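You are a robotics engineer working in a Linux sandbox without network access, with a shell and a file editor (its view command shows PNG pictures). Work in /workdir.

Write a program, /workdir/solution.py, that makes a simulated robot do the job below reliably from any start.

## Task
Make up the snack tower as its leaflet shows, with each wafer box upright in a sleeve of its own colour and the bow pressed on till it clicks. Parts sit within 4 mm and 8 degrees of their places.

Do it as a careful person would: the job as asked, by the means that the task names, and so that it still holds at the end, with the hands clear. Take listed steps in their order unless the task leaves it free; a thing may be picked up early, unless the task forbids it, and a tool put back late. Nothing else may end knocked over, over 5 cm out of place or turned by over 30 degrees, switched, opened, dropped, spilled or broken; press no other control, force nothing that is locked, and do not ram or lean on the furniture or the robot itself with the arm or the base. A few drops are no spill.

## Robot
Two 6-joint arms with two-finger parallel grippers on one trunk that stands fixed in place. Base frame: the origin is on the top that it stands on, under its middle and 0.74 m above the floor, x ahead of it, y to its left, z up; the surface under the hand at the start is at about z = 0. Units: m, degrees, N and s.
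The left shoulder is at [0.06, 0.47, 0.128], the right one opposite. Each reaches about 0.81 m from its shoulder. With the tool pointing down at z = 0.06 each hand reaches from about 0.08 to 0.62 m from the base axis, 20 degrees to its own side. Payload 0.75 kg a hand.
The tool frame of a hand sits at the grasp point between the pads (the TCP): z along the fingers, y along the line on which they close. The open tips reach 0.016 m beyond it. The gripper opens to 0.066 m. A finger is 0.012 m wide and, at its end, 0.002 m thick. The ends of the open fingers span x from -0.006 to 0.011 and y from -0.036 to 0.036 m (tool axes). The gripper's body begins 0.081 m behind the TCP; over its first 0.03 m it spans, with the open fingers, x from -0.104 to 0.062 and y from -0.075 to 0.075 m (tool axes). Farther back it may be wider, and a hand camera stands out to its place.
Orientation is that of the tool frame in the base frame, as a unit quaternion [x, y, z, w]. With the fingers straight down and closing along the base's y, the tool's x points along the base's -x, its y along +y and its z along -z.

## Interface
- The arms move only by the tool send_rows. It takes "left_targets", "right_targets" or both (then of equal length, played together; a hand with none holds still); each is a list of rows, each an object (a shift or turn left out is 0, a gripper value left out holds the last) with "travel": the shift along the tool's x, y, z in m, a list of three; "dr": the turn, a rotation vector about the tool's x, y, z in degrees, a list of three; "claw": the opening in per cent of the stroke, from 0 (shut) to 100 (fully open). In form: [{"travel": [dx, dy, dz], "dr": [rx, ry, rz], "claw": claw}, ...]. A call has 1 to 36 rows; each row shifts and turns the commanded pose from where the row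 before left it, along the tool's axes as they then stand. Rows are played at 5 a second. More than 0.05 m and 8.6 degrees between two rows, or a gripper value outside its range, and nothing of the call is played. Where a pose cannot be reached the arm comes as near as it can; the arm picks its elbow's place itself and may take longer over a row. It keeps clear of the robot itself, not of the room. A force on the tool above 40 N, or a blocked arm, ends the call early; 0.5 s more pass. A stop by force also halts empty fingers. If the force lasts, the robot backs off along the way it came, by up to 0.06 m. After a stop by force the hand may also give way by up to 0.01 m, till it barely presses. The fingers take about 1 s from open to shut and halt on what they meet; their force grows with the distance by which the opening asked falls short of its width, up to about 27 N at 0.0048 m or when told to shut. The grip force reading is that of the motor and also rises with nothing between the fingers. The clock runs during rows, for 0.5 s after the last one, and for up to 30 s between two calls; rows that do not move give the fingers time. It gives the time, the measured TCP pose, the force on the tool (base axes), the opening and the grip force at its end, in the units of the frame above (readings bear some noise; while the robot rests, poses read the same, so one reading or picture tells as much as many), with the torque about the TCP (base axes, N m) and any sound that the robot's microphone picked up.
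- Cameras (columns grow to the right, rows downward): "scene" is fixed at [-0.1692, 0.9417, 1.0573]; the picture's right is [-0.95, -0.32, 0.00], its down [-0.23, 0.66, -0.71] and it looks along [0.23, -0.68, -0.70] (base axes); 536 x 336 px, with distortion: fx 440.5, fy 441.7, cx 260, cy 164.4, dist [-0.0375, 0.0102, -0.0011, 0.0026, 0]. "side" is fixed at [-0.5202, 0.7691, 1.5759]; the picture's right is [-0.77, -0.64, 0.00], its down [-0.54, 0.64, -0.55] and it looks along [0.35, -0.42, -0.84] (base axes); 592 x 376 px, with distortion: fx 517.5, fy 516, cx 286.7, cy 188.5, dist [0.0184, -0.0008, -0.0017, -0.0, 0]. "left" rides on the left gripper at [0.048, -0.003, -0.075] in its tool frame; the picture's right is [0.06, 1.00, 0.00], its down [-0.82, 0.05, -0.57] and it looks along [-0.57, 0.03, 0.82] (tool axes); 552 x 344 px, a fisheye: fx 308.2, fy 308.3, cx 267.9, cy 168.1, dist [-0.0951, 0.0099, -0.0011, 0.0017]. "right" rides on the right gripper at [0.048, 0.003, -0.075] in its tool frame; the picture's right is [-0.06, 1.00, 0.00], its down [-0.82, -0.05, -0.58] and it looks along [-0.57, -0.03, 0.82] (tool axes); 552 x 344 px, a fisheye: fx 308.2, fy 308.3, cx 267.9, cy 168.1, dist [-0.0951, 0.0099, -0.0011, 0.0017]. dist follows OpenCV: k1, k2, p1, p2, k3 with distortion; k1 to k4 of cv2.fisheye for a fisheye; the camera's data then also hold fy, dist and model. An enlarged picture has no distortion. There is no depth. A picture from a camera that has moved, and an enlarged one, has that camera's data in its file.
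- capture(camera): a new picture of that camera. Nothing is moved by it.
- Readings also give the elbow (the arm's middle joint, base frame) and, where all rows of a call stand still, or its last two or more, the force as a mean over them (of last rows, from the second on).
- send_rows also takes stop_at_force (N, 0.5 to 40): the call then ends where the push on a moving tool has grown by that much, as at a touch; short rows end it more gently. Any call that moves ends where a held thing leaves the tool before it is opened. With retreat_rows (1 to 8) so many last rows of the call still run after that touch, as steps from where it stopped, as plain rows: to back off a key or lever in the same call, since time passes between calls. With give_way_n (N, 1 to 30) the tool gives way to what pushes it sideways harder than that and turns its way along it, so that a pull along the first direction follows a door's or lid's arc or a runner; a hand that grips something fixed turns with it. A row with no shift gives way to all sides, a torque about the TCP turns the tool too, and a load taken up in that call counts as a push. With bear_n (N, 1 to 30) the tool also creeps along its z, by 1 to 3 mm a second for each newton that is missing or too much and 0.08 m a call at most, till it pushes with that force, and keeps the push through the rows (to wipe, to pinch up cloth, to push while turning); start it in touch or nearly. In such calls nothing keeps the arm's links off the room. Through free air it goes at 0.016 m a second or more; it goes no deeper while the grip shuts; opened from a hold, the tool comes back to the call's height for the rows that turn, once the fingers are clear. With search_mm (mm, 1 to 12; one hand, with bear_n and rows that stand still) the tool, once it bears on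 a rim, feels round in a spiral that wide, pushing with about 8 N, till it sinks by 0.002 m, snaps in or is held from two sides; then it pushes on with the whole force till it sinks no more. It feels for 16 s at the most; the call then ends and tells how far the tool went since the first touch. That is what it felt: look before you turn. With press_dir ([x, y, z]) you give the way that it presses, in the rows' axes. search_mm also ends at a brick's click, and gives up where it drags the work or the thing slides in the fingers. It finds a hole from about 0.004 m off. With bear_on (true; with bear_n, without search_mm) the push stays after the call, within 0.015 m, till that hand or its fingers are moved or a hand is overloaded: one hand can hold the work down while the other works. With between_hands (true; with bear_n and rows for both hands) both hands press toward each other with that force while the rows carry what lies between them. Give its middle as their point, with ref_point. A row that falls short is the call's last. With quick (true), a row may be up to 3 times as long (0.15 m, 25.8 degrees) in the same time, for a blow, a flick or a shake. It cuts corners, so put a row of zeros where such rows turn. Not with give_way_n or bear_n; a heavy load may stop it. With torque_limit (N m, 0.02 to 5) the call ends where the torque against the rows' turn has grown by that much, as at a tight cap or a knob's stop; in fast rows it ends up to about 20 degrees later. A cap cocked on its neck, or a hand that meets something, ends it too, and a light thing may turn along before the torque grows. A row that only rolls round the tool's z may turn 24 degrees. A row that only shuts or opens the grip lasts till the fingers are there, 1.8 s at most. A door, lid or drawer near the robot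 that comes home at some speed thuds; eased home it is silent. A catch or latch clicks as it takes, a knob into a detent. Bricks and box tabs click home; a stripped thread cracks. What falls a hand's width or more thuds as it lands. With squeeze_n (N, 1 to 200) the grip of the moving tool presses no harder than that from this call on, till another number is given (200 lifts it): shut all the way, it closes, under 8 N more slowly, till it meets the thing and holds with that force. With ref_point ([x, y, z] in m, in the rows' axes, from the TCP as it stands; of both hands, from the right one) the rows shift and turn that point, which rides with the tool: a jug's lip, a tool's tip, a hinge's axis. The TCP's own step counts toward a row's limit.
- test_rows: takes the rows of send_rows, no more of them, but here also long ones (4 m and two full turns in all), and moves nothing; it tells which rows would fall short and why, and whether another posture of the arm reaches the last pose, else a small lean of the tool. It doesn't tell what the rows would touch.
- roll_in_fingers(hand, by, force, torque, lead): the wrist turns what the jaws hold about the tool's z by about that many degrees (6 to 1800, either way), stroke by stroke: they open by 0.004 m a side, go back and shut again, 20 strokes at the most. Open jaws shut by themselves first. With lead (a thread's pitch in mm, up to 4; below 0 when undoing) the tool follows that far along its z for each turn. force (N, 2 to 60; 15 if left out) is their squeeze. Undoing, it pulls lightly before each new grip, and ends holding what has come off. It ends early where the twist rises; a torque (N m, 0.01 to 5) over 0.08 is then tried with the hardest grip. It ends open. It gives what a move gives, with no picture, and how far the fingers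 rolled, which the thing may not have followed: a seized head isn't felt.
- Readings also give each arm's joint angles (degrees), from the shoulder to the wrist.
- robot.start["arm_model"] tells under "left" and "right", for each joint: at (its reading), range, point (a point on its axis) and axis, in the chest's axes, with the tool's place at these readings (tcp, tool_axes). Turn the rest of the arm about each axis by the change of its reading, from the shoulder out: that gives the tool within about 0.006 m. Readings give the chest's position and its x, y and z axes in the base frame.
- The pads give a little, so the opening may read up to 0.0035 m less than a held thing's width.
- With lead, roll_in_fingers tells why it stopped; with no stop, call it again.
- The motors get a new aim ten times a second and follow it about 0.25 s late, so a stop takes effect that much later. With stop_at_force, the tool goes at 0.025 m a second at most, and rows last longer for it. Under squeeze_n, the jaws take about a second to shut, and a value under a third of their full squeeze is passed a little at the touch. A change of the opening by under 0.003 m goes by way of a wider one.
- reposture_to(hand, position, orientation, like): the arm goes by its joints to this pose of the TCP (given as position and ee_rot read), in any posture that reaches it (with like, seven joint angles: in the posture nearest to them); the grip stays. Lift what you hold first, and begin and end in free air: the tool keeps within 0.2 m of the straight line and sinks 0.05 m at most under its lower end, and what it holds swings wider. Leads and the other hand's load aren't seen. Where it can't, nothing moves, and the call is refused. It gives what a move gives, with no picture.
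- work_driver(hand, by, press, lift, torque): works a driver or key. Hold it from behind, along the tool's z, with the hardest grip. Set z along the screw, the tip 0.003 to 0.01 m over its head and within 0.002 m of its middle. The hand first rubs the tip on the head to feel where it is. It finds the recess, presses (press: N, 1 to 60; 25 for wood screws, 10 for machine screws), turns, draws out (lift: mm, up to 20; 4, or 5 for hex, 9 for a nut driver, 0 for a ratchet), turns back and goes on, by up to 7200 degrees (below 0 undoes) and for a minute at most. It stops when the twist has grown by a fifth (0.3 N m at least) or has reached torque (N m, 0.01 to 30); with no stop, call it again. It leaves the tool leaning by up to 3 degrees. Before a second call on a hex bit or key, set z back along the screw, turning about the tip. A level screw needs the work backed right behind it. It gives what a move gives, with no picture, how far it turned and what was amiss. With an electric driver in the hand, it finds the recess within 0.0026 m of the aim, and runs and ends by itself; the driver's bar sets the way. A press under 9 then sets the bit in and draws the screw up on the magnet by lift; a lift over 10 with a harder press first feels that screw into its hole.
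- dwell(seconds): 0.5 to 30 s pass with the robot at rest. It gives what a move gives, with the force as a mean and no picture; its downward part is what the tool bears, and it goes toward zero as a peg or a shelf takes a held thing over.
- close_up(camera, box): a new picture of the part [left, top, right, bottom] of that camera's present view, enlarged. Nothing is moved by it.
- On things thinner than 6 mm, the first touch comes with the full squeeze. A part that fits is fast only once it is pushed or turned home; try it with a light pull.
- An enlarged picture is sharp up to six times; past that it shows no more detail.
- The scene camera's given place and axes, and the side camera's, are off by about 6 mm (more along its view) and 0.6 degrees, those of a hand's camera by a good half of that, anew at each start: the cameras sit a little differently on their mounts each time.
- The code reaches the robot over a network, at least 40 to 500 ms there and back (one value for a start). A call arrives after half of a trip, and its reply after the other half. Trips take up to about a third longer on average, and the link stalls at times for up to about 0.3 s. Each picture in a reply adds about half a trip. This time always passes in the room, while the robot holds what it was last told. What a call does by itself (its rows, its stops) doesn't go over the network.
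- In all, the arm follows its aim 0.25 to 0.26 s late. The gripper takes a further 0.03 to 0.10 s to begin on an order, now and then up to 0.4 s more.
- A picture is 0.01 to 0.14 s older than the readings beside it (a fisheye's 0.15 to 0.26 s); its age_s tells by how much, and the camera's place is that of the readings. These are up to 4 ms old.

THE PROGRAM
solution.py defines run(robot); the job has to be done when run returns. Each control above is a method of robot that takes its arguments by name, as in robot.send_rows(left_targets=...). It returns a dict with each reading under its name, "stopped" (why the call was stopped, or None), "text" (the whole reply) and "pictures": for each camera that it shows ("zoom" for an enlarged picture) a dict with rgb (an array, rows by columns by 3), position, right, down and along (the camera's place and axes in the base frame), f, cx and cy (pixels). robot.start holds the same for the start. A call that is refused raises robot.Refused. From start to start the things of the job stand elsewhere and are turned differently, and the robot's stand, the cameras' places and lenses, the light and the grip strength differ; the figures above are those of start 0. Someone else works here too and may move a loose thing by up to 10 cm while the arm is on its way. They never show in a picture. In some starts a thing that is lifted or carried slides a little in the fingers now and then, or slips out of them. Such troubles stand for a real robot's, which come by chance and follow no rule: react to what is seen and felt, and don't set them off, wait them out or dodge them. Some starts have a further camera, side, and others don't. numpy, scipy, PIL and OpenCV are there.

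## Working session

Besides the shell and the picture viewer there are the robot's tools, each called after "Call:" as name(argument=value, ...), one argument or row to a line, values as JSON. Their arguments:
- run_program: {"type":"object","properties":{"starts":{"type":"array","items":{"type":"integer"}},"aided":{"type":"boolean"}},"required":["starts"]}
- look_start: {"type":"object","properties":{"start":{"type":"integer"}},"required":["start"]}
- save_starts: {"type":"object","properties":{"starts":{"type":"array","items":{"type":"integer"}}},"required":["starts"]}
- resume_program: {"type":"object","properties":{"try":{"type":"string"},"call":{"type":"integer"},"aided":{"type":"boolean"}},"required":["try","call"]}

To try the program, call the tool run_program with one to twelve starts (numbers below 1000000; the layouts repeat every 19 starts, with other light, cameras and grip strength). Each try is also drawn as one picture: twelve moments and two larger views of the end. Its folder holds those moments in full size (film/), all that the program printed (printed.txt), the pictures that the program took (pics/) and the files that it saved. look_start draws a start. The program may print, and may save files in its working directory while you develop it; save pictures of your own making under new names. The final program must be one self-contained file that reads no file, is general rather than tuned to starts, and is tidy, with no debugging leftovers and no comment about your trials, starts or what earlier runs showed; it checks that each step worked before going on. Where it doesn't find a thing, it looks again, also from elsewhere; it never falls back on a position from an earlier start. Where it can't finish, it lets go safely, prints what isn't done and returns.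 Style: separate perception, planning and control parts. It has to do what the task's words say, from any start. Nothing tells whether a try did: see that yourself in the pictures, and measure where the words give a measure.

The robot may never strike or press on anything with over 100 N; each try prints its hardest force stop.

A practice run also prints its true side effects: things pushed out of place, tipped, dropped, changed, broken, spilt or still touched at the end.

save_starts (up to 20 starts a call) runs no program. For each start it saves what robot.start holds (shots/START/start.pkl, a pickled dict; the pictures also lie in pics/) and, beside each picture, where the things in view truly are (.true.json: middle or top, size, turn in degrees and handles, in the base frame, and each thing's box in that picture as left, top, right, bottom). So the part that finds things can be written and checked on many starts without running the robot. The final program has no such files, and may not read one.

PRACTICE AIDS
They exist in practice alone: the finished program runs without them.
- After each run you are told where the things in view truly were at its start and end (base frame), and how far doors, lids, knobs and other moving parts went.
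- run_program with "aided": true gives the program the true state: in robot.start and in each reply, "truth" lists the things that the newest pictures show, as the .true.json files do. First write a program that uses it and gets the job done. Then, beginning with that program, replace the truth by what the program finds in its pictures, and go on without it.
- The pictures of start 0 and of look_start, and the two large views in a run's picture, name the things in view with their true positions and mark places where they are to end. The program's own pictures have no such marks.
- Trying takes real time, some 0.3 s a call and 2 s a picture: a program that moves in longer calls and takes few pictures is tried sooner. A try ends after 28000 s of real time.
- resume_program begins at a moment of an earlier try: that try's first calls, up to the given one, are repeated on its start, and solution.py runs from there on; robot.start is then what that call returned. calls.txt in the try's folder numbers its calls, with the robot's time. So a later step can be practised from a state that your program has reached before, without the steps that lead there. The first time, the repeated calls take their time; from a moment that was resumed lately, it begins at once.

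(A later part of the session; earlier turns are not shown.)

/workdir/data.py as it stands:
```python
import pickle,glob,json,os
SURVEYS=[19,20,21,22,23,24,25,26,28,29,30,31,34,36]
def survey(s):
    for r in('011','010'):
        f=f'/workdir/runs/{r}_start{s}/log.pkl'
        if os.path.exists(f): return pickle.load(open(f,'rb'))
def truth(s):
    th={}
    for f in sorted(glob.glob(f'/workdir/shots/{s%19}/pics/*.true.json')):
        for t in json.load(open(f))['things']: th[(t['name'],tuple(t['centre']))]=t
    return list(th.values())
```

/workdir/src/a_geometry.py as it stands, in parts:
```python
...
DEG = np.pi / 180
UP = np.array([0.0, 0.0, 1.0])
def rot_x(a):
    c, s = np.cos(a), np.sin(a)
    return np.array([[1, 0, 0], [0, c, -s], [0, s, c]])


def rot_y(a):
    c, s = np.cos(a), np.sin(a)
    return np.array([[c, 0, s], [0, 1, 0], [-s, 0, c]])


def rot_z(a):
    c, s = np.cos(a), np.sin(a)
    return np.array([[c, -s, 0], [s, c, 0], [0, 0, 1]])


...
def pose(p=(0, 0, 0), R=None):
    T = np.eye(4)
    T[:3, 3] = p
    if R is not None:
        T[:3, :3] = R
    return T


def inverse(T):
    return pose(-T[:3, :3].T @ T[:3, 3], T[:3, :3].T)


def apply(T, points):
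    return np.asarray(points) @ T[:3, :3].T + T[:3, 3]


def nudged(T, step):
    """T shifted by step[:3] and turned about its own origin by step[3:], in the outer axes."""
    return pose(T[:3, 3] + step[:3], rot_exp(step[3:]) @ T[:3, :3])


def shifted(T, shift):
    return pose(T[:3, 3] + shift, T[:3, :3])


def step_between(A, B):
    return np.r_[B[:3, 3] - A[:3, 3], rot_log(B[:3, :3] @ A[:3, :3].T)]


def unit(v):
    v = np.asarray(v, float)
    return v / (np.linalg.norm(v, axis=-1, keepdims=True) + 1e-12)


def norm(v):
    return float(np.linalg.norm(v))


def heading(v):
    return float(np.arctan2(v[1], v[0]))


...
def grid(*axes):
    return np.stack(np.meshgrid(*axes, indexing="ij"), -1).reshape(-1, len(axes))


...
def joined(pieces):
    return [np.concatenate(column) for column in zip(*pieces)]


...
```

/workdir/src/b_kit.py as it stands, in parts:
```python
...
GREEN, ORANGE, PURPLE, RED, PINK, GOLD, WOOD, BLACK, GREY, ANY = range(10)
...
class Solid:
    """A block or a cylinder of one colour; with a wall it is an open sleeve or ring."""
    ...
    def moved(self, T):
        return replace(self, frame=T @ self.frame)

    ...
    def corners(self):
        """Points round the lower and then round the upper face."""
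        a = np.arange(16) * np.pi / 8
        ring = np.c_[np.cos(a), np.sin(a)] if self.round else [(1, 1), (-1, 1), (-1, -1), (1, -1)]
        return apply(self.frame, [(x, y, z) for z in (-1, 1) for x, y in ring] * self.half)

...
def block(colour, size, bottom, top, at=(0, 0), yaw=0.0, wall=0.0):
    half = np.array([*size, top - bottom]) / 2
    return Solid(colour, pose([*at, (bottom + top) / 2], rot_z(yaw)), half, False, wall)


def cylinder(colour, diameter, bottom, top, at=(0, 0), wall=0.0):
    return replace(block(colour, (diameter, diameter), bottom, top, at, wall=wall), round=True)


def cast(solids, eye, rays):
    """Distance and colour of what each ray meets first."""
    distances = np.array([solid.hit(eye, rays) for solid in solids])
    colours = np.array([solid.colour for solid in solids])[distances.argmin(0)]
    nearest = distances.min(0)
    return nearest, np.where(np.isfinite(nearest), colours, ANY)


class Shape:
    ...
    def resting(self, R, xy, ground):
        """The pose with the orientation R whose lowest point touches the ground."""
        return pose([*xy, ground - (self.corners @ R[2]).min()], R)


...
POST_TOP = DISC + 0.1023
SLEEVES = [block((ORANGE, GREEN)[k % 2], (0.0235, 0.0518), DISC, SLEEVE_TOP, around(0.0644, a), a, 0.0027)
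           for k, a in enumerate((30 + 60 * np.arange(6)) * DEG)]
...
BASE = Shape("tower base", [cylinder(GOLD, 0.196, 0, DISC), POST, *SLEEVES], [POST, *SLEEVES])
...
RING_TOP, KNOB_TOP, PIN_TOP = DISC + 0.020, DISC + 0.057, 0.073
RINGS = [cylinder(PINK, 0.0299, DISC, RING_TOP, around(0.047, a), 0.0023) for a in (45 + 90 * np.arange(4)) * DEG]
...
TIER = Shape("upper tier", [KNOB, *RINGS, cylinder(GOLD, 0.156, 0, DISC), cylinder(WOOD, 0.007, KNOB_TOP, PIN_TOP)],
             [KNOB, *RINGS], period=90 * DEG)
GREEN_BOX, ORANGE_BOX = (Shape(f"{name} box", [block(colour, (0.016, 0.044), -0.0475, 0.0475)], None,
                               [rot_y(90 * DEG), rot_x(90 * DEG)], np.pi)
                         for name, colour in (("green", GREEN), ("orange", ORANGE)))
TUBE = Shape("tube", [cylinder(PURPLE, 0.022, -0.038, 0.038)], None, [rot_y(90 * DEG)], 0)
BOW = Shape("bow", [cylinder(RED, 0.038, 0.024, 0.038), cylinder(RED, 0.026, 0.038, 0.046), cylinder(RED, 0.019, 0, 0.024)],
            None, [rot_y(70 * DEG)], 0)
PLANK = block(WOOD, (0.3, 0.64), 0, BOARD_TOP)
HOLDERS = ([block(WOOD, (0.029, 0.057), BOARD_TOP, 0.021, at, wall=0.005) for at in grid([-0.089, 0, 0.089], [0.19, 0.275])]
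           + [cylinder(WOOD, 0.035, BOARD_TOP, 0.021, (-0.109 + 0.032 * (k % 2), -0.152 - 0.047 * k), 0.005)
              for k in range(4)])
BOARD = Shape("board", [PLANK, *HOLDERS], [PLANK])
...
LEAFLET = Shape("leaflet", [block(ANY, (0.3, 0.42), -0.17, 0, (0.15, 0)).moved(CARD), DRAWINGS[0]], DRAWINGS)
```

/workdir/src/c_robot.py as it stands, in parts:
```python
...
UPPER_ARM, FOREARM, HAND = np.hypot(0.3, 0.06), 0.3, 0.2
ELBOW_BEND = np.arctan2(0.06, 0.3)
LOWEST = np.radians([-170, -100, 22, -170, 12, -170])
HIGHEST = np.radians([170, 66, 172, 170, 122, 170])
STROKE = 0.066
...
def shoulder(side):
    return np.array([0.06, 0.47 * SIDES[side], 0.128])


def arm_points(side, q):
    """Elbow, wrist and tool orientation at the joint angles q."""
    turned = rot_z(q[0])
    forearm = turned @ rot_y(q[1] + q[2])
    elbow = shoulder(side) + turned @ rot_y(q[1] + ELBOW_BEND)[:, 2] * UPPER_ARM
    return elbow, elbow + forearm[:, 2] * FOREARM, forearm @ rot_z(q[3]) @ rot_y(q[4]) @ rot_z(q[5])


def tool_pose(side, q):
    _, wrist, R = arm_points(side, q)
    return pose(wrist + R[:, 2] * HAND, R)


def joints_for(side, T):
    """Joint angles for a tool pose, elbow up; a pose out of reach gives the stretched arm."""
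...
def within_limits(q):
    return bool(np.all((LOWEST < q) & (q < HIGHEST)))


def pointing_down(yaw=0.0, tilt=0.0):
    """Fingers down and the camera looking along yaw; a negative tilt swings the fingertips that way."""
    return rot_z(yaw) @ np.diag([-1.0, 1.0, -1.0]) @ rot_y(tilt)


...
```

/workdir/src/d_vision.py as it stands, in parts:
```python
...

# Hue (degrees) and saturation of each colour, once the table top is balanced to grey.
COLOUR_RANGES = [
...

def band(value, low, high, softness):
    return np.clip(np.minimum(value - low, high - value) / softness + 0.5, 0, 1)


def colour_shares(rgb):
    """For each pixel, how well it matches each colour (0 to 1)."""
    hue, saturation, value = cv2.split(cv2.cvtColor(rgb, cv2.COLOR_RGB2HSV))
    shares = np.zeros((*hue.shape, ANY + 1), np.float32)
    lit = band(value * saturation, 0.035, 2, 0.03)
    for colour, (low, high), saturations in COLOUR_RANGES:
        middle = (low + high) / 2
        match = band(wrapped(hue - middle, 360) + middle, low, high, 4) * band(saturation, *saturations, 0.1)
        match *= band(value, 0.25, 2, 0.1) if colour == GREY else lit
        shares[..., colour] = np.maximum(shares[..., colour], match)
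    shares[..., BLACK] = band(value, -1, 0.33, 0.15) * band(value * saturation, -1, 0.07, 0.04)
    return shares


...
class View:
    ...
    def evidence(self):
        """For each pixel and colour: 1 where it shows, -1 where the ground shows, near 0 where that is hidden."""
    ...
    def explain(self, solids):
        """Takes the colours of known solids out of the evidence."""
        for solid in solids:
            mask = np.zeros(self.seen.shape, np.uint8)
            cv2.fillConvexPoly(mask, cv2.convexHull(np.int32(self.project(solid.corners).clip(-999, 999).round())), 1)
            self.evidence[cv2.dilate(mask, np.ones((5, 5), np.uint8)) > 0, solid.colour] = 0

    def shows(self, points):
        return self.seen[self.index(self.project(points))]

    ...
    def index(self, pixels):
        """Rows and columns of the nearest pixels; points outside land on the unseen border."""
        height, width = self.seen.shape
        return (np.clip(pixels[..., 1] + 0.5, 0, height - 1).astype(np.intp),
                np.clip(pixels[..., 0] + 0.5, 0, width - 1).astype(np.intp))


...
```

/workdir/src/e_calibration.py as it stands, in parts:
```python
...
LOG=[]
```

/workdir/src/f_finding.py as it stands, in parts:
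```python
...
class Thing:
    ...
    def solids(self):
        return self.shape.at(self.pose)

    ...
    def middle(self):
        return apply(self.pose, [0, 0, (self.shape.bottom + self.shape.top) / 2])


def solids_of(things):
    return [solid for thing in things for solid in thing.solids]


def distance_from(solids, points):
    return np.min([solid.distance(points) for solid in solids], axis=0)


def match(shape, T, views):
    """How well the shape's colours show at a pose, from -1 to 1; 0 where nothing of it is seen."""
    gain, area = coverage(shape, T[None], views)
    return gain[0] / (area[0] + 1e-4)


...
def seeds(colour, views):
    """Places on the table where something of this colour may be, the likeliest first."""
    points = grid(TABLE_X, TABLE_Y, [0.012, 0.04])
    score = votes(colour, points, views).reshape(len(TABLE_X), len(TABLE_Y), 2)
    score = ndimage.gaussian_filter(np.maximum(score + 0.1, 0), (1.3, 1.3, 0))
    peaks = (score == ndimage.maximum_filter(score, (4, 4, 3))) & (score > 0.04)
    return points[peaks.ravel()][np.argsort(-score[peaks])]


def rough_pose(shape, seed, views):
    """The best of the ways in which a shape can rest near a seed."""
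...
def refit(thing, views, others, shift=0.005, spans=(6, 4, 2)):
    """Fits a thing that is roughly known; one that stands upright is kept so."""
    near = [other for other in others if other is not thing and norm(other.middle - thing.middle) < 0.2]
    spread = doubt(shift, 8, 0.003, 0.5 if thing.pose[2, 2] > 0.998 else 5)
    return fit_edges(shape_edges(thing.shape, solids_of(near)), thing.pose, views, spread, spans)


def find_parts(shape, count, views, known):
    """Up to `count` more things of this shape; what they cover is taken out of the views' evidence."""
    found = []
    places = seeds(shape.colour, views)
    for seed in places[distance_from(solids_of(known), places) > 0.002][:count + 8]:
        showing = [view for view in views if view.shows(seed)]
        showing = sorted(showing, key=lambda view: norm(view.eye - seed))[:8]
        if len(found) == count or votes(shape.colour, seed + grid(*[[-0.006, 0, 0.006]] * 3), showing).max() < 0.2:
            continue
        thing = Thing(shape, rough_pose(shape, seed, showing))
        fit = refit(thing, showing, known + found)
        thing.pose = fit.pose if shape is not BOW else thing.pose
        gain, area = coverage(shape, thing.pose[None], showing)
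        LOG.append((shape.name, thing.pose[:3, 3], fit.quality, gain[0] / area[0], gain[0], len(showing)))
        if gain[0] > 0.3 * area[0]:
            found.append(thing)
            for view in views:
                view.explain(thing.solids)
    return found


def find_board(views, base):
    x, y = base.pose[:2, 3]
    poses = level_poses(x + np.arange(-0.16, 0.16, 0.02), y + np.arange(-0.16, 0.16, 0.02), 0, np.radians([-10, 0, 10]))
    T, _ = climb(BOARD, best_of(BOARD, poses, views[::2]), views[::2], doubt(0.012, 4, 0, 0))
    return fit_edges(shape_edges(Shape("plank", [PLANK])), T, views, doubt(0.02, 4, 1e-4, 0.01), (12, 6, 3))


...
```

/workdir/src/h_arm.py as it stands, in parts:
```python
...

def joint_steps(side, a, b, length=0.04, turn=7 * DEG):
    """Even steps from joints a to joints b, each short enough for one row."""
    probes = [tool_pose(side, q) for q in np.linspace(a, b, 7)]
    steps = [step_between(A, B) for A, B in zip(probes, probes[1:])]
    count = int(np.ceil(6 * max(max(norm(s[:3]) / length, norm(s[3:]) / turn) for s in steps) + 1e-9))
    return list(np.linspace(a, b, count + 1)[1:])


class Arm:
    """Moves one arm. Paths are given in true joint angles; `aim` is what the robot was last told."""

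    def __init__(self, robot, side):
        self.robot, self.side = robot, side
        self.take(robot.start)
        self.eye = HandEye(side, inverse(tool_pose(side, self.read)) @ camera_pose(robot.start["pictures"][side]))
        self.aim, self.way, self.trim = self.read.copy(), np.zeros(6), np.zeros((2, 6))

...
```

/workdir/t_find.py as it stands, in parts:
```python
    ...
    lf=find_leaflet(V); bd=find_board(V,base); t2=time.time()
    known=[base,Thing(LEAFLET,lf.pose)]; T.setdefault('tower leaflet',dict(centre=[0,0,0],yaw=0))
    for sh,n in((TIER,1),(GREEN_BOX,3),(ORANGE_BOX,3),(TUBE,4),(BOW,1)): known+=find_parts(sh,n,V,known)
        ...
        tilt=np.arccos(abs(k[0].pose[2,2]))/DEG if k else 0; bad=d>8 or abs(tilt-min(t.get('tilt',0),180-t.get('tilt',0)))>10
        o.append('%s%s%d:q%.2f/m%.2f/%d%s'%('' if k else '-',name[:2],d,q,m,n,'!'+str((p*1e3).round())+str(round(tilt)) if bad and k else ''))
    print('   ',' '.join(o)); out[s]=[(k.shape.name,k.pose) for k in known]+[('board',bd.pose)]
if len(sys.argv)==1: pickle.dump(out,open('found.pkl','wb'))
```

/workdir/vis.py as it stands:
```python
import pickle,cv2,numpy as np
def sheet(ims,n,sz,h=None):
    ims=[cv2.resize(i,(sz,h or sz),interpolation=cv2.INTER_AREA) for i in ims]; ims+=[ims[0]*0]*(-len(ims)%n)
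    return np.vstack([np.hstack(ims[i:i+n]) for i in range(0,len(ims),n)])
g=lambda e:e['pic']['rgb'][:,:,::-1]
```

View /workdir/v/m.png

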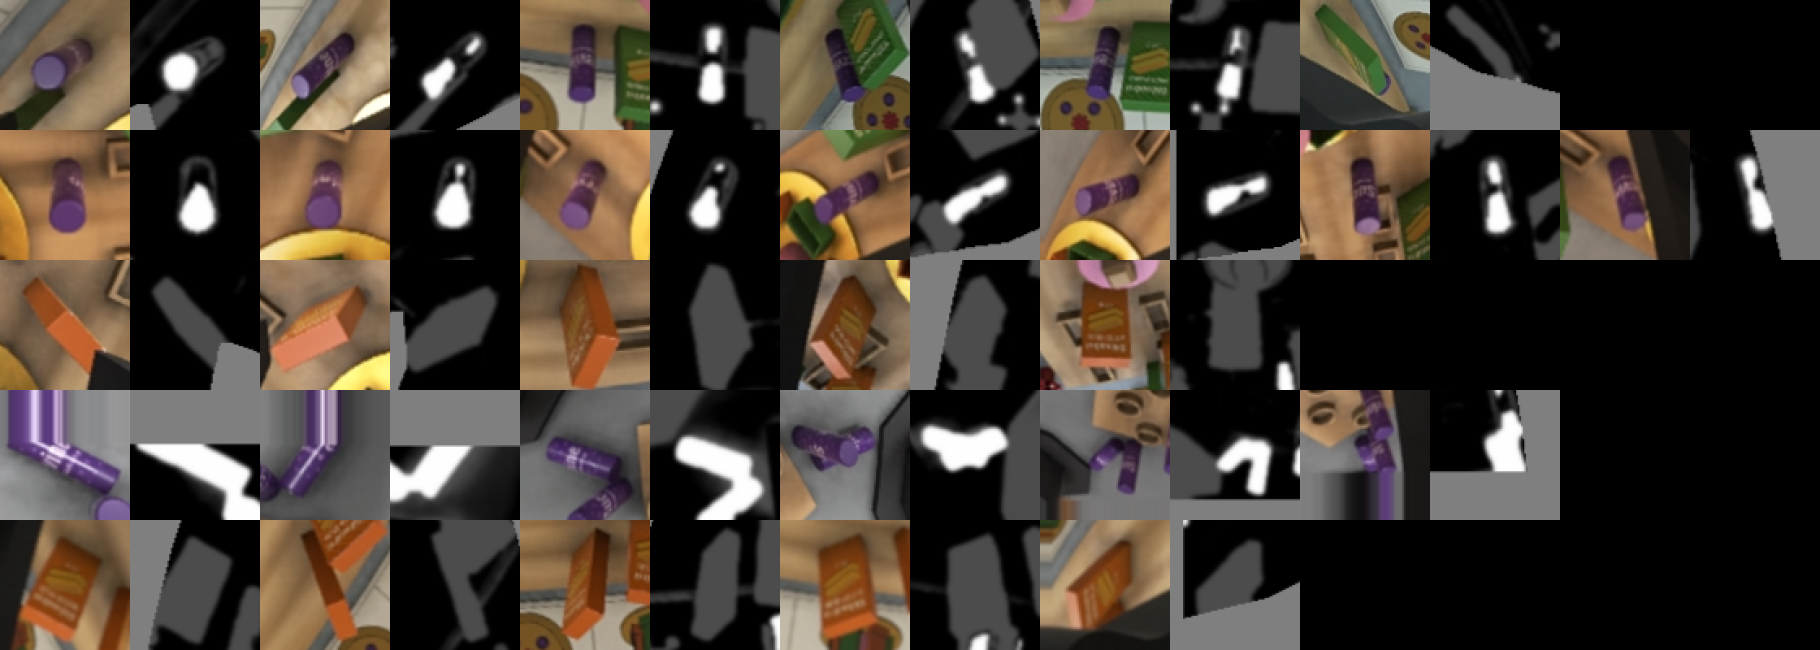

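```bash
cd /workdir && export OMP_NUM_THREADS=1 OPENBLAS_NUM_THREADS=1 && python3 - <<'EOF'
s=open('src/d_vision.py').read()
a=s.index('# Hue (degrees)'); b=s.index('def band')
s=s[:a]+'''# Hue (degrees), saturation and greatest brightness of each colour, once the table top is balanced to grey.
COLOUR_RANGES = [
    (GREEN, (64, 150), (0.16, 2), 2),
    (GREEN, (49, 70), (0.30, 2), 0.36),
    (ORANGE, (10, 28), (0.58, 2), 2),
    (ORANGE, (10, 24), (0.25, 2), 2),
    (PURPLE, (250, 334), (0.14, 2), 2),
    (RED, (352, 368), (0.52, 2), 2),
    (PINK, (334, 357), (0.24, 0.58), 2),
    (GOLD, (30, 66), (0.57, 2), 2),
    (GOLD, (43, 66), (0.20, 2), 2),
    (WOOD, (26, 41), (0.27, 0.55), 2),
    (GREY, (-180, 540), (-1, 0.12), 2),
]


'''+s[b:]
s=s.replace("for colour, (low, high), saturations in","for colour, (low, high), saturations, brightest in")
s=s.replace("match *= band(value, 0.25, 2, 0.1) if colour == GREY else lit","match *= band(value, 0.25, 2, 0.1) if colour == GREY else lit * band(value, -1, brightest, 0.08)")
open('src/d_vision.py','w').write(s)
s=open('src/f_finding.py').read()
a=s.index('def find_parts'); b=s.index('def find_board')
s=s[:a]+'''def find_parts(shape, count, views, known):
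    """Up to `count` more things of this shape; what they cover is taken out of the views' evidence."""
    found, tried = [], np.empty((0, 3))
    for _ in range(count + 6):
        fresh = [seed for seed in seeds(shape.colour, views) if distance_from(solids_of(known + found), seed) > 0.002
                 and np.all(np.linalg.norm(tried - seed, axis=1) > 0.02)]
        if len(found) == count or not fresh:
            break
        showing = sorted((view for view in views if view.shows(fresh[0])), key=lambda view: norm(view.eye - fresh[0]))[:8]
        thing = Thing(shape, rough_pose(shape, fresh[0], showing))
        fit = refit(thing, showing, known + found)
        LOG.append((shape.name, fit.pose[:3, 3], fit.quality, match(shape, fit.pose, showing), 0, len(showing)))
        if fit.quality > 0.3 and match(shape, fit.pose, showing) > 0.3:
            found.append(Thing(shape, fit.pose))
            for view in views:
                view.explain(found[-1].solids)
        else:
            tried = np.vstack([tried, fresh[0]])
    return found


'''+s[b:]
s=s.replace("return points[peaks.ravel()][np.argsort(-score[peaks])]","return points[peaks.ravel()][np.argsort(-score[peaks])][:30]")
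open('src/f_finding.py','w').write(s)
s=open('t_find.py').read()
s=s.replace("T.setdefault('tower leaflet',dict(centre=[0,0,0],yaw=0))","[T.setdefault(n,dict(centre=[0,0,0],yaw=0)) for n in('tower leaflet','tower kit board')]").replace("o.append('%s%s%d","if not k or bad or m<.65 or q<.42: o.append('%s%s%d")
s=s.replace("print('   ',' '.join(o))","print('   ',' '.join(o),[(t['name'],t['centre']) for t in tr if t['name'] in('wafer box','sweet tube','ribbon bow','upper tier') and min(norm(k.middle-np.r_[off,0]-t['centre']) for k in known)>.02])")
open('t_find.py','w').write(s)
EOF
python3 t_find.py | sed 's/leaf.* n / n /' | paste - -
```

```text
19 t 2.8 3.6 4.6  n 12	    up2:q0.46/m0.61/7 []
20 t 2.0 3.1 5.7  n 12	    gr5:q0.53/m0.53/5 tu4:q0.60/m0.50/7 []
21 t 2.2 3.7 5.3  n 12	    or5:q0.49/m0.64/4 []
22 t 2.3 3.1 5.5  n 12	    -or28:q0.25/m0.59/2 []
23 t 2.1 2.8 4.5  n 12	    gr3:q0.53/m0.65/7 tu3:q0.68/m0.52/5 []
24 t 2.1 3.4 6.3  n 12	    gr1:q0.48/m0.57/7 []
25 t 1.7 2.8 6.3  n 12	    up1:q0.42/m0.62/6 bo4:q0.40/m0.62/8 []
26 t 1.8 2.4 5.4  n 12	    up1:q0.43/m0.64/7 gr4:q0.55/m0.58/3 tu2:q0.43/m0.57/6 []
28 t 2.2 2.6 5.0  n 12	    up5:q0.41/m0.55/6 []
29 t 2.6 2.5 5.1  n 10	    up5:q0.46/m0.60/7 -tu14:q0.27/m0.79/8 tu4:q0.40/m0.63/8 -tu406:q0.00/m0.00/0 -tu402:q0.00/m0.00/0 -tu386:q0.00/m0.00/0 -tu386:q0.00/m0.00/0 -tu360:q0.00/m0.00/0 -tu367:q0.00/m0.00/0 -tu346:q0.00/m0.00/0 bo3:q0.41/m0.84/6 [('sweet tube', [0.182, -0.364, 0.011]), ('sweet tube', [0.215, -0.33, 0.038])]
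30 t 1.7 2.4 4.9  n 12	    gr4:q0.45/m0.55/8 gr5:q0.49/m0.36/6 bo6:q0.40/m0.88/6 []
31 t 2.0 2.6 6.2  n 12	     []
34 t 2.6 3.1 4.4  n 12	    up5:q0.54/m0.64/6 []
36 t 2.6 2.7 6.2  n 12	    -or42:q0.25/m0.97/6 -or94:q0.19/m-0.09/8 -or27:q0.23/m0.61/1 -or113:q0.19/m0.64/2 or27:q0.31/m0.33/1![ 389. -487.   19.]89 tu2:q0.49/m0.65/7 [('wafer box', [0.118, 0.358, 0.048])]
```

```bash
cd /workdir && export OMP_NUM_THREADS=1 OPENBLAS_NUM_THREADS=1 && cat >> src/c_robot.py <<'EOF'


def finger_points(opening):
    """Points on the outside of both fingers."""
    z = np.array([16, 10, 3, -5, -14, -24, -35, -45, -60])
    far, near = np.maximum(-0.6 - 0.361 * (16 - z), -24), 9.7 + 0.186 * (16 - z)
    thickness = np.interp(-z, [-16, 3, 25, 45], [2, 12, 20, 30])
    one = np.concatenate([np.c_[far + u * (near - far), v * thickness, z] for u, v in grid([0, 0.5, 1], [0, 1])]) / 1000
    return np.concatenate([(one + [0, opening / 2, 0]) * [1, sign, 1] for sign in (1, -1)])


def spanning(x, y, z):
    """A black block from its extents in millimetres."""
    low, high = np.array([x, y, z]).T / 1000
    return Solid(BLACK, pose((low + high) / 2), (high - low) / 2)


def lattice(solid, spacing):
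    """Points all over the surface of a block."""
    points = grid(*[np.linspace(-1, 1, int(2 * half / spacing) + 2) for half in solid.half])
    return apply(solid.frame, points[np.abs(points).max(1) == 1] * solid.half)


HAND_BLOCKS = [spanning((-20, 18), (-75, 75), (-88, -64)), spanning((-39, 62), (-23, 23), (-92, -69)),
               spanning((-113, -39), (-23, 23), (-134, -92)), spanning((-39, 25), (-35, 35), (-230, -90))]
HAND_POINTS = np.concatenate([lattice(solid, 0.028) for solid in HAND_BLOCKS])
ROBOT_STAND = [cylinder(BLACK, 0.09, 0, 0.06), cylinder(BLACK, 0.05, 0, 0.8)] + [
    cylinder(BLACK, diameter, 0, height, shoulder(side)[:2])
    for side in SIDES for diameter, height in ((0.2, 0.015), (0.12, 0.16))]


def arm_solids(side, q, opening):
    """The hand, the fingers and the forearm as obstacles."""
    fingers = [spanning((-12, 16), sorted([sign * 500 * opening, sign * (500 * opening + 16)]), (-64, 16)) for sign in (1, -1)]
    elbow, wrist, _ = arm_points(side, q)
    forearm = cylinder(BLACK, 0.08, 0, FOREARM).moved(pose(elbow, rot_z(q[0]) @ rot_y(q[1] + q[2])))
    return [solid.moved(tool_pose(side, q)) for solid in HAND_BLOCKS + fingers] + [forearm]
EOF
sed -i 's/LOWEST = np.radians(\[-170, -100, 22, -170, 12, -170\])/LOWEST = np.radians([-165, -98, 30, -165, 14, -165])/; s/HIGHEST = np.radians(\[170, 66, 172, 170, 122, 170\])/HIGHEST = np.radians([165, 66, 170, 165, 120, 165])/' src/c_robot.py
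cat > src/g_planning.py <<'EOF'


# ======================================================================
# Planning: clearances, routes, viewpoints and grasps
# ======================================================================

PAD = np.array([0.004, 0.0, 0.006])
SIGHT_LINE = rot_y(-18 * DEG)
LONGEST_REACH = 0.59


class Room:
    """The solids that an arm has to keep clear of, besides the table."""

    def __init__(self, solids):
        self.solids = solids + ROBOT_STAND
        self.low, self.high = np.array([(s.corners.min(0), s.corners.max(0)) for s in self.solids]).transpose(1, 0, 2)

    def gap(self, points, margins, enough=0.03):
        """The least room that the points have beyond their margins; more than `enough` is not told apart."""
        reach = (margins + enough)[:, None]
        least = min(enough, (points[:, 2] - margins).min())
        inside = np.all((points + reach > self.low[:, None]) & (points - reach < self.high[:, None]), axis=2)
        for index in np.flatnonzero(inside.any(1)):
            near = inside[index]
            least = min(least, (self.solids[index].distance(points[near]) - margins[near]).min())
        return least

    def clearance(self, side, q, opening, load=None):
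        """The room round an arm at the joints q; load holds points of a held thing in the tool's axes."""
        elbow, wrist, R = arm_points(side, q)
        tool = pose(wrist + R[:, 2] * HAND, R)
        groups = [(apply(tool, finger_points(opening)), 0.001), (apply(tool, HAND_POINTS), 0.008),
                  (np.linspace(wrist, (elbow + wrist) / 2, 5), 0.04)]
        if load is not None:
            groups.append((apply(tool, load), 0.001))
        return self.gap(*joined([(points, np.full(len(points), margin)) for points, margin in groups]))

    def open_share(self, eye, points):
        """The share of the points that nothing hides from the eye."""
        depth, _ = cast(self.solids, eye, unit(points - eye))
        return float(np.mean(depth > np.linalg.norm(points - eye, axis=1) - 0.002))


def strain(q):
    """A cost for joint angles near their limits; infinite beyond them."""
    if not within_limits(q):
        return np.inf
    return float(np.sum(np.maximum(0, 1 - np.minimum(q - LOWEST, HIGHEST - q) / (25 * DEG)) ** 2))


def raised(side, T, height):
    """The pose lifted to at least this height, and drawn toward the shoulder as far as that needs."""
    T = shifted(T, UP * max(0, height - T[2, 3]))
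    wrist = T[:3, 3] - T[:3, 2] * HAND - shoulder(side)
    reach = np.sqrt(max(0.01, LONGEST_REACH ** 2 - wrist[2] ** 2))
    return shifted(T, np.r_[wrist[:2] * min(0, reach / norm(wrist[:2]) - 1), 0])


def straight(side, A, B, length=0.02):
    """Joint angles along the straight line from one pose to another."""
    step = step_between(A, B)
    count = int(np.ceil(max(norm(step[:3]) / length, norm(step[3:]) / (4 * DEG), 1)))
    return [joints_for(side, nudged(A, step * share)) for share in np.arange(1, count + 1) / count]


def joint_steps(side, a, b, length=0.04, turn=7 * DEG):
    """Even steps from joints a to joints b, each short enough for one row."""
    probes = [tool_pose(side, q) for q in np.linspace(a, b, 7)]
    steps = [step_between(A, B) for A, B in zip(probes, probes[1:])]
    count = int(np.ceil(6 * max(max(norm(s[:3]) / length, norm(s[3:]) / turn) for s in steps) + 1e-9))
    return list(np.linspace(a, b, count + 1)[1:])


def route(side, q, goal, room, opening, load=None):
    """The lowest safe path to a tool pose: up, across and down. None if every path would touch something."""
    def least(path):
        return min((room.clearance(side, step, opening, load) for step in path), default=1)

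    start, best, best_slack = tool_pose(side, q), None, -0.012
    allowed_up, allowed_down = (min(0.008, least([at]) - 0.002) for at in (q, joints_for(side, goal)))
    for height in np.arange(0.1, 0.42, 0.03):
        A, B = raised(side, start, height), raised(side, goal, height)
        up, down = straight(side, start, A), straight(side, B, goal)
        across = joint_steps(side, up[-1], joints_for(side, B))
        if any(np.abs(step).max() > 176 * DEG or step[4] > 126 * DEG for step in up + down):
            continue
        slack = least(joint_steps(side, up[-1], across[-1], 0.02) + up[-1:]) - 0.02
        if slack > best_slack:
            slack = min(slack, 4 * (least(up) - allowed_up), 4 * (least(down) - allowed_down))
        if slack > best_slack:
            best, best_slack = up + across + down, slack
        if slack >= 0:
            break
    return best


def viewpoint(side, q, mount, target, points, room, distances, elevations, avoid=(), opening=STROKE):
    """A tool pose from which the camera sees the points well, from another side than the eyes in `avoid`."""
    options = []
    for distance, elevation, azimuth in grid(distances, np.radians(elevations), np.arange(0, 360, 22.5) * DEG):
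        toward = rot_z(azimuth) @ rot_y(elevation)[:, 0]
        eye = target - toward * distance
        if norm(eye - shoulder(side)) > LONGEST_REACH + 0.14:
            continue
        nearness = max([unit(target - other) @ toward for other in avoid], default=0)
        cost = 6 * (1 - room.open_share(eye, points)) + 6 * max(0, nearness - 0.6) + 8 * distance
        for roll in np.arange(0, 360, 45) * DEG:
            R = pointing_down(azimuth, elevation - 90 * DEG) @ rot_z(roll) @ SIGHT_LINE.T
            T = pose(eye - R @ mount[:3, 3], R)
            joints = joints_for(side, T)
            options.append((cost + strain(joints) + 0.4 * np.abs(joints - q).max() + 0.5 * abs(joints[3]), T, joints))
    for cost, T, joints in sorted(options, key=lambda option: option[0]):
        if cost < np.inf and room.clearance(side, joints, opening) > 0.022:
            return T
    return None


@dataclass(eq=False)
class Grip:
    """A way to hold a part: the tool's pose in the part's axes, and the width between the pads."""

    tool: np.ndarray
    width: float
    cost: float

    @property
    def opening(self):
        return min(STROKE, self.width + 0.016)

    @property
    def release(self):
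        return self.width + 0.008


def grips(width, spin, heights, leans, cost=0.0, shyness=(0,)):
    """Grips across the part's axis; a shy one stays that far short, so that the fingertips clear the table."""
    found = []
    for height, lean, shy in grid(heights, np.radians(leans), shyness):
        R = pointing_down(spin * DEG, lean)
        found.append(Grip(pose(UP * height - R @ (PAD + UP * shy), R), width, cost + lean ** 2 + 100 * shy))
    return found


STEEP = (-65, -55, -45, 45, 55, 65)
BOX_GRIPS = (grips(0.016, 90, [0.0345], [-4, 4, 11]) + grips(0.044, 0, [0.0345], [-14, -7, 0, 8, 16], 0.3),
             grips(0.016, 90, [0.03, 0.015], STEEP) + grips(0.044, 0, [0.03, 0.015], STEEP, 0, (0, 0.003, 0.006)))
# For each part: the grips with which it can be fitted, and those with which it is stood up.
GRIPS = {
    GREEN_BOX: BOX_GRIPS,
    ORANGE_BOX: BOX_GRIPS,
    TUBE: (grips(0.022, 0, [0.027], [-18, -9, 0, 9, 17], 0, (0, 0.004)), grips(0.022, 0, [0.022, 0.01], STEEP, 0, (0, 0.003))),
    TIER: (grips(0.0278, 0, [0.048], [-27, -18, -9, 0, 9, 18, 27]), []),
    BOW: (grips(0.04, 0, [0.03], [-24, -16, -8, 0, 8, 16, 24]), grips(0.04, 0, [0.03], STEEP, 0.5)),
}


@dataclass
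class Move:
    """One arm takes a thing, which it regards as standing at `start`, and puts it at `goal`."""

    side: str
    thing: Thing
    grip: Grip
    start: np.ndarray
    goal: np.ndarray
    cost: float


def turns(shape, T):
    """The poses in which the shape looks the same as at T, with its upper end kept."""
    if not shape.period and abs(T[2, 2]) < 0.9:
        T = T @ pose(R=rot_z(heading(T[2, :2])))
    return [T @ pose(R=rot_z(angle)) for angle in np.arange(0, 2 * np.pi - 1e-6, shape.period or 15 * DEG)]


def best_hold(side, grip, poses, room, opening, rises, least):
    """Of these poses of a part, the one at which the arm has it easiest in this grip; with the cost.

    The arm must also reach the pose raised by each of `rises`, and have `least` room at the first.
    """
    options = []
    for T in poses:
        tool = T @ grip.tool
        if abs(tool[2, 1]) < 0.4 and tool[2, 2] < -0.3:
            joints = [joints_for(side, shifted(tool, UP * rise)) for rise in rises]
            cost = max(map(strain, joints)) + 1.5 * (1 + tool[2, 2]) + 8 * tool[2, 1] ** 2 + 0.2 * abs(joints[0][3])
            options.append((cost, T, joints[0]))
    best = np.inf, None
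    for cost, T, joints in sorted(options, key=lambda option: option[0]):
        if cost >= best[0]:
            break
        gap = room.clearance(side, joints, opening)
        if gap > least and cost + 2 * np.exp(-gap / 0.005) < best[0]:
            best = cost + 2 * np.exp(-gap / 0.005), T
    return best


def pick_options(thing, choice, room, least):
    """All moves that get hold of the thing with one of the chosen grips; their goals are still open."""
    holds = [(side, grip, *best_hold(side, grip, turns(thing.shape, thing.pose), room, grip.opening, (0, 0.04), least))
             for side in SIDES for grip in choice]
    return sorted((Move(side, thing, grip, T, None, cost + grip.cost) for side, grip, cost, T in holds if T is not None),
                  key=lambda move: move.cost)


def completed(picks, goals, room, rises, least):
    """The cheapest way to end one of the picks at one of the goal poses, or None."""
    best, known = None, {}
    for pick in picks:
        if best and pick.cost >= best.cost:
            break
        key = pick.side, pick.grip
        if key not in known:
            poses = [T for goal in goals for T in turns(pick.thing.shape, goal)]
            known[key] = best_hold(pick.side, pick.grip, poses, room, pick.grip.release, rises, least)
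        cost, T = known[key]
        if T is not None and (best is None or pick.cost + cost < best.cost):
            best = replace(pick, goal=T, cost=pick.cost + cost)
    return best


def plan_fitting(loose, seats, rises, things, least):
    """The best move that takes one of the loose things straight to one of the seats, or None."""
    room = Room(solids_of(things))
    picks = [move for thing in loose for move in pick_options(thing, GRIPS[thing.shape][0], room, least)]
    return completed(sorted(picks, key=lambda move: move.cost), seats, room, rises, least)


def plan_standing(thing, seats, rises, things, spots, least):
    """A move that stands the thing on a free spot, if possible on one from which it can then be fitted."""
    others = [other for other in things if other is not thing]
    room, shape = Room(solids_of(others)), thing.shape
    picks = pick_options(thing, sum(GRIPS[shape], []), Room(solids_of(things)), least)
    onward = {side for side in SIDES for grip in GRIPS[shape][0]
              if completed([Move(side, thing, grip, None, None, 0)], seats, room, rises, least)}
    if not picks or not onward:
        return None
    free = distance_from(room.solids, spots + UP * 0.06) - np.linalg.norm(shape.corners[:, :2], axis=1).max()
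    far = np.min([np.linalg.norm(spots - shoulder(side), axis=1) for side in onward], axis=0)
    cost = np.linalg.norm(spots - thing.middle, axis=1) + 5 * np.maximum(0, far - 0.5) + 5 * np.maximum(0, 0.07 - free)
    tried, fallback = [], None
    for spot in spots[np.argsort(cost)][np.sort(cost) < np.inf]:
        if len(tried) > 14:
            break
        if distance_from(room.solids, spot + UP * 0.06) < 0.045 or any(norm(spot - other) < 0.05 for other in tried):
            continue
        tried.append(spot)
        yaws = np.arange(0, shape.period or 1e-3, 22.5 * DEG)
        move = completed(picks, [shape.resting(rot_z(yaw), spot[:2], spot[2]) for yaw in yaws], room, (0, 0.03), 0.008)
        if move:
            stood = Thing(shape, move.goal)
            if plan_fitting([stood], seats, rises, others + [stood], least):
                return move
            fallback = fallback or move
    return fallback if thing.pose[2, 2] < 0.9 else None
EOF
python3 - <<'EOF'
s=open('/workdir/src/h_arm.py').read()
a=s.index('def joint_steps'); b=s.index('class Arm')
open('/workdir/src/h_arm.py','w').write(s[:a]+s[b:])
EOF
cat > t_plan.py <<'EOF'
from dev import *
def layout(s,rng):
    tr=truth(s); N={t['name']:t for t in tr}
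    lv=lambda t,dx=0:pose([*t['centre'][:2],t['foot_top_z'][0]],rot_z((t['yaw']+90)*DEG))@pose([dx,0,0])
    base=Thing(BASE,lv(N['tower base'])); th=[base]
    if 'tower kit board' in N: th.append(Thing(BOARD,lv(N['tower kit board'])))
    else: th.append(Thing(BOARD,pose([.309,-.035,0])))
    if 'tower leaflet' in N: th.append(Thing(LEAFLET,lv(N['tower leaflet'],-.0965)))
    th+=[Thing(TIER,lv(N['upper tier'])),Thing(BOW,lv(N['ribbon bow']))]; cols=list(rng.permutation(6))
    for t in tr:
        if t['name'] in('wafer box','sweet tube'):
            sh=TUBE if t['name']=='sweet tube' else (GREEN_BOX,ORANGE_BOX)[cols.pop()%2]; R=rot_z((t['yaw']+90)*DEG)
            if t['tilt']: R=rot_z((t['yaw']+rng.choice([0,180]))*DEG)@(rot_x(90*DEG) if sh is not TUBE and abs(t['centre'][2]-.022)<.0015 else rot_y(90*DEG))
            th.append(Thing(sh,pose(t['centre'],R)))
    return th
if __name__=='__main__':
  for s in map(int,sys.argv[1:]) if len(sys.argv)>1 else range(19):
    rng=np.random.default_rng(s); th=layout(s,rng); base,board=th[:2]; t0=time.time(); out=[]
    P=grid(np.arange(.05,.55,.02),np.arange(-.4,.4,.02),[0]); d=PLANK.moved(board.pose).distance(P+[0,0,.0045]); loc=apply(inverse(board.pose),P); ins=(np.abs(loc[:,:2])<[.12,.29]).all(1)
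    P[ins,2]=.009; spots=P[(ins|(d>.03))&(distance_from([h.moved(board.pose) for h in HOLDERS],P+[0,0,.005])>.028)]
    tier=base.pose@pose([0,0,POST_TOP])
    stages=[[((ORANGE_BOX,GREEN_BOX)[k%2],base.pose@sl.frame@pose([0,0,.0475-sl.half[2]])) for k,sl in enumerate(SLEEVES)],[(TIER,tier)],[(BOW,tier@pose([0,0,KNOB_TOP]))],[(TUBE,tier@r.frame@pose([0,0,.038-r.half[2]])) for r in RINGS]]
    RISE={GREEN_BOX:(.003,.034),ORANGE_BOX:(.003,.034),TIER:(0,.028),BOW:(0,.018),TUBE:(.008,.028)}
    done=[]; Q={h:joints_for(h,pose([.25,.45*SIDES[h],.3],pointing_down())) for h in SIDES}
    for st in stages:
        while st:
            shapes={sh for sh,_ in st}; loose=lambda sh:[t for t in th if t.shape is sh and t not in done]; seats=lambda sh:[T for x,T in st if x is sh]
            ms=[m for sh in shapes if (m:=plan_fitting(loose(sh),seats(sh),RISE[sh],th,0))]; final=bool(ms)
            if not ms: ms=[m for sh in shapes for t in loose(sh)[:1] if (m:=plan_standing(t,seats(sh),RISE[sh],th,spots,0))][:1]
            if not ms: out.append('FAIL:'+str([(t.shape.name,t.middle.round(3).tolist()) for sh in shapes for t in loose(sh)])+str([T[:2,3].round(3).tolist() for _,T in st])); break
            m=min(ms,key=lambda m:m.cost); lean=np.arctan2(-m.grip.tool[2,0],-m.grip.tool[2,2])/DEG
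            hov=shifted(m.start@m.grip.tool,UP*.04); r1=route(m.side,Q[m.side],hov,Room(solids_of(th)),m.grip.opening)
            g=shifted(m.goal@m.grip.tool,UP*(RISE[m.thing.shape][1] if final else .02)); r2=route(m.side,joints_for(m.side,hov),g,Room(solids_of([t for t in th if t is not m.thing])),m.grip.width,apply(inverse(m.grip.tool),m.thing.shape.corners))
            Q[m.side]=joints_for(m.side,g)
            out.append('%s%s%s%d/%d:%.1f%s%s'%('' if final else '>',m.side[0].upper(),m.thing.shape.name[:2],m.grip.width*1e3,round(lean),m.cost,'' if r1 else '!r1','' if r2 else '!r2'))
            m.thing.pose=m.goal
            if final: done.append(m.thing); st[:]=[x for x in st if norm(x[1][:3,3]-m.goal[:3,3])>.005]
    print(s,'%.0fs'%(time.time()-t0),' '.join(out),flush=True)
EOF
python3 t_plan.py
```

```text
0 18s Lor44/0:0.8 Lor44/0:0.8 Lgr16/-4:0.8 Lor16/-4:1.0 FAIL:[('green box', [0.48, 0.32, 0.008]), ('green box', [0.02, 0.206, 0.022])][[0.224, 0.079], [0.28, -0.017]] Rup27/9:0.6 Lbo40/-8:0.5 Rtu22/-9:0.6!r1 Rtu22/0:0.6 Rtu22/18:1.2!r2 Rtu22/18:1.3
1 12s Rgr16/-11:1.2 >Lgr44/55:3.9 Lgr44/0:0.8 FAIL:[('green box', [0.071, 0.105, 0.008]), ('orange box', [0.087, 0.205, 0.022]), ('orange box', [0.075, 0.255, 0.008]), ('orange box', [0.538, 0.293, 0.008])][[0.33, -0.003], [0.218, -0.003], [0.274, -0.099], [0.33, -0.067]] Rup27/0:0.5 Lbo40/16:0.8 Rtu22/0:0.6 Rtu22/9:0.6 Ltu22/9:0.6 Rtu22/9:0.9!r2
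2 19s Lor44/0:0.8 Lgr16/-4:0.9 Lor16/4:1.4!r2 >Lgr16/4:0.5 Rgr16/-4:0.9 >Lgr16/4:0.5 Rgr16/4:1.1 >Lor44/-45:5.2 Ror16/-4:0.9 Rup27/-9:0.8 Lbo40/24:0.9 Rtu22/9:0.6 Rtu22/-17:1.1 Rtu22/-17:1.8 >Rtu22/0:0.5 Ltu22/-17:1.1!r2
3 11s Lgr44/0:0.8 Lor16/-11:1.0 Lgr16/4:1.3!r2 Lgr44/-16:1.5 >Lor44/55:3.9 Lor16/4:0.9 >Lor44/55:4.7 Lor44/-16:3.7 Rup27/0:0.5 Rbo40/-8:0.5 Rtu22/0:0.6 Rtu22/0:0.6 Ltu22/9:0.6 FAIL:[('tube', [0.192, -0.408, 0.011])][[0.307, -0.002]]
4 12s Rgr44/0:0.8 Lor44/0:0.8 Lor16/-4:0.9 Lgr16/-4:0.9 Lor16/-11:1.0!r2 Rgr16/-4:1.1 Rup27/0:0.5 Lbo40/8:0.5!r1 Rtu22/0:0.5 Rtu22/0:0.5 Rtu22/9:0.8 Rtu22/9:1.0!r2
5 12s Lgr44/0:0.8 Lor44/0:0.8 Lor16/-4:0.9 Lgr16/-4:0.9 Lgr16/-11:1.3 >Lor44/55:4.3 Lor16/-4:0.9 Rup27/9:0.6 Lbo40/8:0.5 Rtu22/9:0.6 Rtu22/-9:0.7 Rtu22/18:1.5!r1!r2 Rtu22/18:1.9
6 11s Lgr44/0:0.8 Lor44/0:0.8 Lgr16/-4:0.9 Lor16/-4:0.9 >Lgr44/-45:4.4 Lgr16/-4:0.9 >Lor16/-55:3.1 Lor16/-11:1.1!r1 Rup27/0:0.5 Lbo40/8:0.5 Rtu22/0:0.6 Rtu22/0:0.6 Rtu22/9:0.9 Rtu22/18:1.1
7 10s Lor44/0:0.8 Lgr16/-4:0.9 Lor16/4:0.9 Lgr16/4:1.3!r2 Lgr44/-16:3.2 >Lor44/55:3.0 Lor44/-16:3.7 Rup27/0:0.5 Lbo40/16:0.8 Rtu22/0:0.6 Rtu22/0:0.6 Rtu22/9:0.8 FAIL:[('tube', [0.114, -0.32, 0.011])][[0.307, -0.002]]
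8 14s Lgr44/0:0.8 Lor16/4:0.9 Lor16/-4:0.9 Lgr16/4:0.9 Lor44/14:2.2 >Lgr44/55:4.4 Lgr44/14:2.2 Rup27/18:0.8 Rbo40/16:0.9 Rtu22/9:0.6 Rtu22/-17:1.0 Rtu22/18:2.9 >Ltu22/65:6.3 Ltu22/-9:0.8
9 12s Lgr44/0:0.8 Lor44/0:0.8 Lor16/-4:0.8 Lor16/-4:0.9 Rgr44/14:2.3 >Lgr44/55:4.3 Lgr16/-4:0.8 Rup27/9:0.7 Lbo40/0:0.4 Rtu22/-9:0.6 Rtu22/-9:0.6!r1 Rtu22/18:2.1!r2 >Rtu22/-45:5.4 Rtu22/18:2.1
10 10s Lgr44/0:0.8 Lgr44/0:0.8 Lgr44/0:0.8 Lor16/-4:0.9 FAIL:[('orange box', [0.308, 0.41, 0.014]), ('orange box', [0.196, 0.393, 0.008])][[0.276, -0.016], [0.197, 0.063]] Rup27/18:0.8 Rbo40/16:0.9 Rtu22/-9:0.6 Rtu22/-9:0.7 Rtu22/-17:4.2 FAIL:[('tube', [0.182, -0.364, 0.011])][[0.3, 0.07]]
11 16s Lgr44/0:0.8 Lor16/4:0.9 Lor16/-4:0.9 Lor44/14:1.0 >Lgr44/55:3.4 Lgr16/-4:0.8 FAIL:[('green box', [0.194, 0.423, 0.008])][[0.253, -0.072]] Rup27/0:0.5 Lbo40/8:0.6 Rtu22/0:0.5 Rtu22/0:0.5 Rtu22/9:0.8 Rtu22/9:0.8!r2
12 14s Lor44/0:0.8 Lor44/0:0.8 Lgr16/-4:0.9 Lgr16/4:0.9 Lgr16/-11:1.0 Ror44/14:1.6 Rup27/0:0.5 Lbo40/-8:0.5 Rtu22/0:0.6 Rtu22/0:0.6 Rtu22/0:0.6!r2 Rtu22/9:0.8!r2
13 13s Lgr44/0:0.8 Lor16/-4:0.9!r1!r2 Lor16/4:0.9 Lor44/-8:0.9 Lgr16/-11:1.1 >Lgr44/55:3.7 Lgr44/14:2.1 Rup27/9:0.6 Lbo40/-16:0.9 Rtu22/0:0.6 Rtu22/-9:0.6 Rtu22/18:1.4!r2 Rtu22/18:1.5
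14 11s Lor44/0:0.8 Lor44/0:0.8 Lgr16/-4:0.9 Lgr16/-4:0.9 Lgr16/-4:0.9 Lor16/-4:1.0 Rup27/9:0.6 Lbo40/-8:0.5 Rtu22/-9:0.6!r1 Rtu22/0:0.6 Rtu22/18:1.3!r2 FAIL:[('tube', [0.131, -0.35, 0.011])][[0.191, 0.048]]
15 11s Lgr44/0:0.8 Lor44/0:0.8 Lor16/4:0.9 Lgr16/-4:0.9 Lgr44/-8:2.4 FAIL:[('orange box', [0.545, 0.281, 0.022])][[0.274, -0.049]] Rup27/9:0.6 Lbo40/8:0.5 Rtu22/9:0.6 Rtu22/-9:0.7 Rtu22/18:1.6!r2 Rtu22/18:2.0
16 12s Lgr44/0:0.8 Rgr44/0:0.8 Lgr44/0:0.8 Lor16/-4:0.9 Ror16/4:0.9 >Lor44/65:6.3!r1 Lor16/-4:0.9 Rup27/0:0.5 Rbo40/8:0.5 Rtu22/0:0.6 Rtu22/0:0.6 Rtu22/9:1.3 >Rtu22/-55:6.0 Rtu22/18:1.1!r2
17 16s Lor44/0:0.8 Lgr16/-4:0.9 Lgr44/-16:1.4 Lor44/-16:1.7 >Lgr44/55:4.4 Lgr16/4:1.3!r2 >Lor16/-65:3.9 Ror44/14:1.5 Rup27/0:0.5 Rbo40/8:0.5 Rtu22/0:0.6 Rtu22/0:0.6 Rtu22/9:0.8 >Rtu22/55:3.8!r2 Rtu22/9:0.9!r2
18 21s Lgr44/0:0.8 Lor44/0:0.8 Lgr16/-4:0.9 Lor16/-4:0.9 Lgr16/-4:0.9 Lor16/-11:1.1 Rup27/18:0.8 Lbo40/8:0.5 Rtu22/-9:0.7 Rtu22/-17:0.8 Rtu22/-17:3.8 >Rtu22/0:0.5 Ltu22/0:0.6
```

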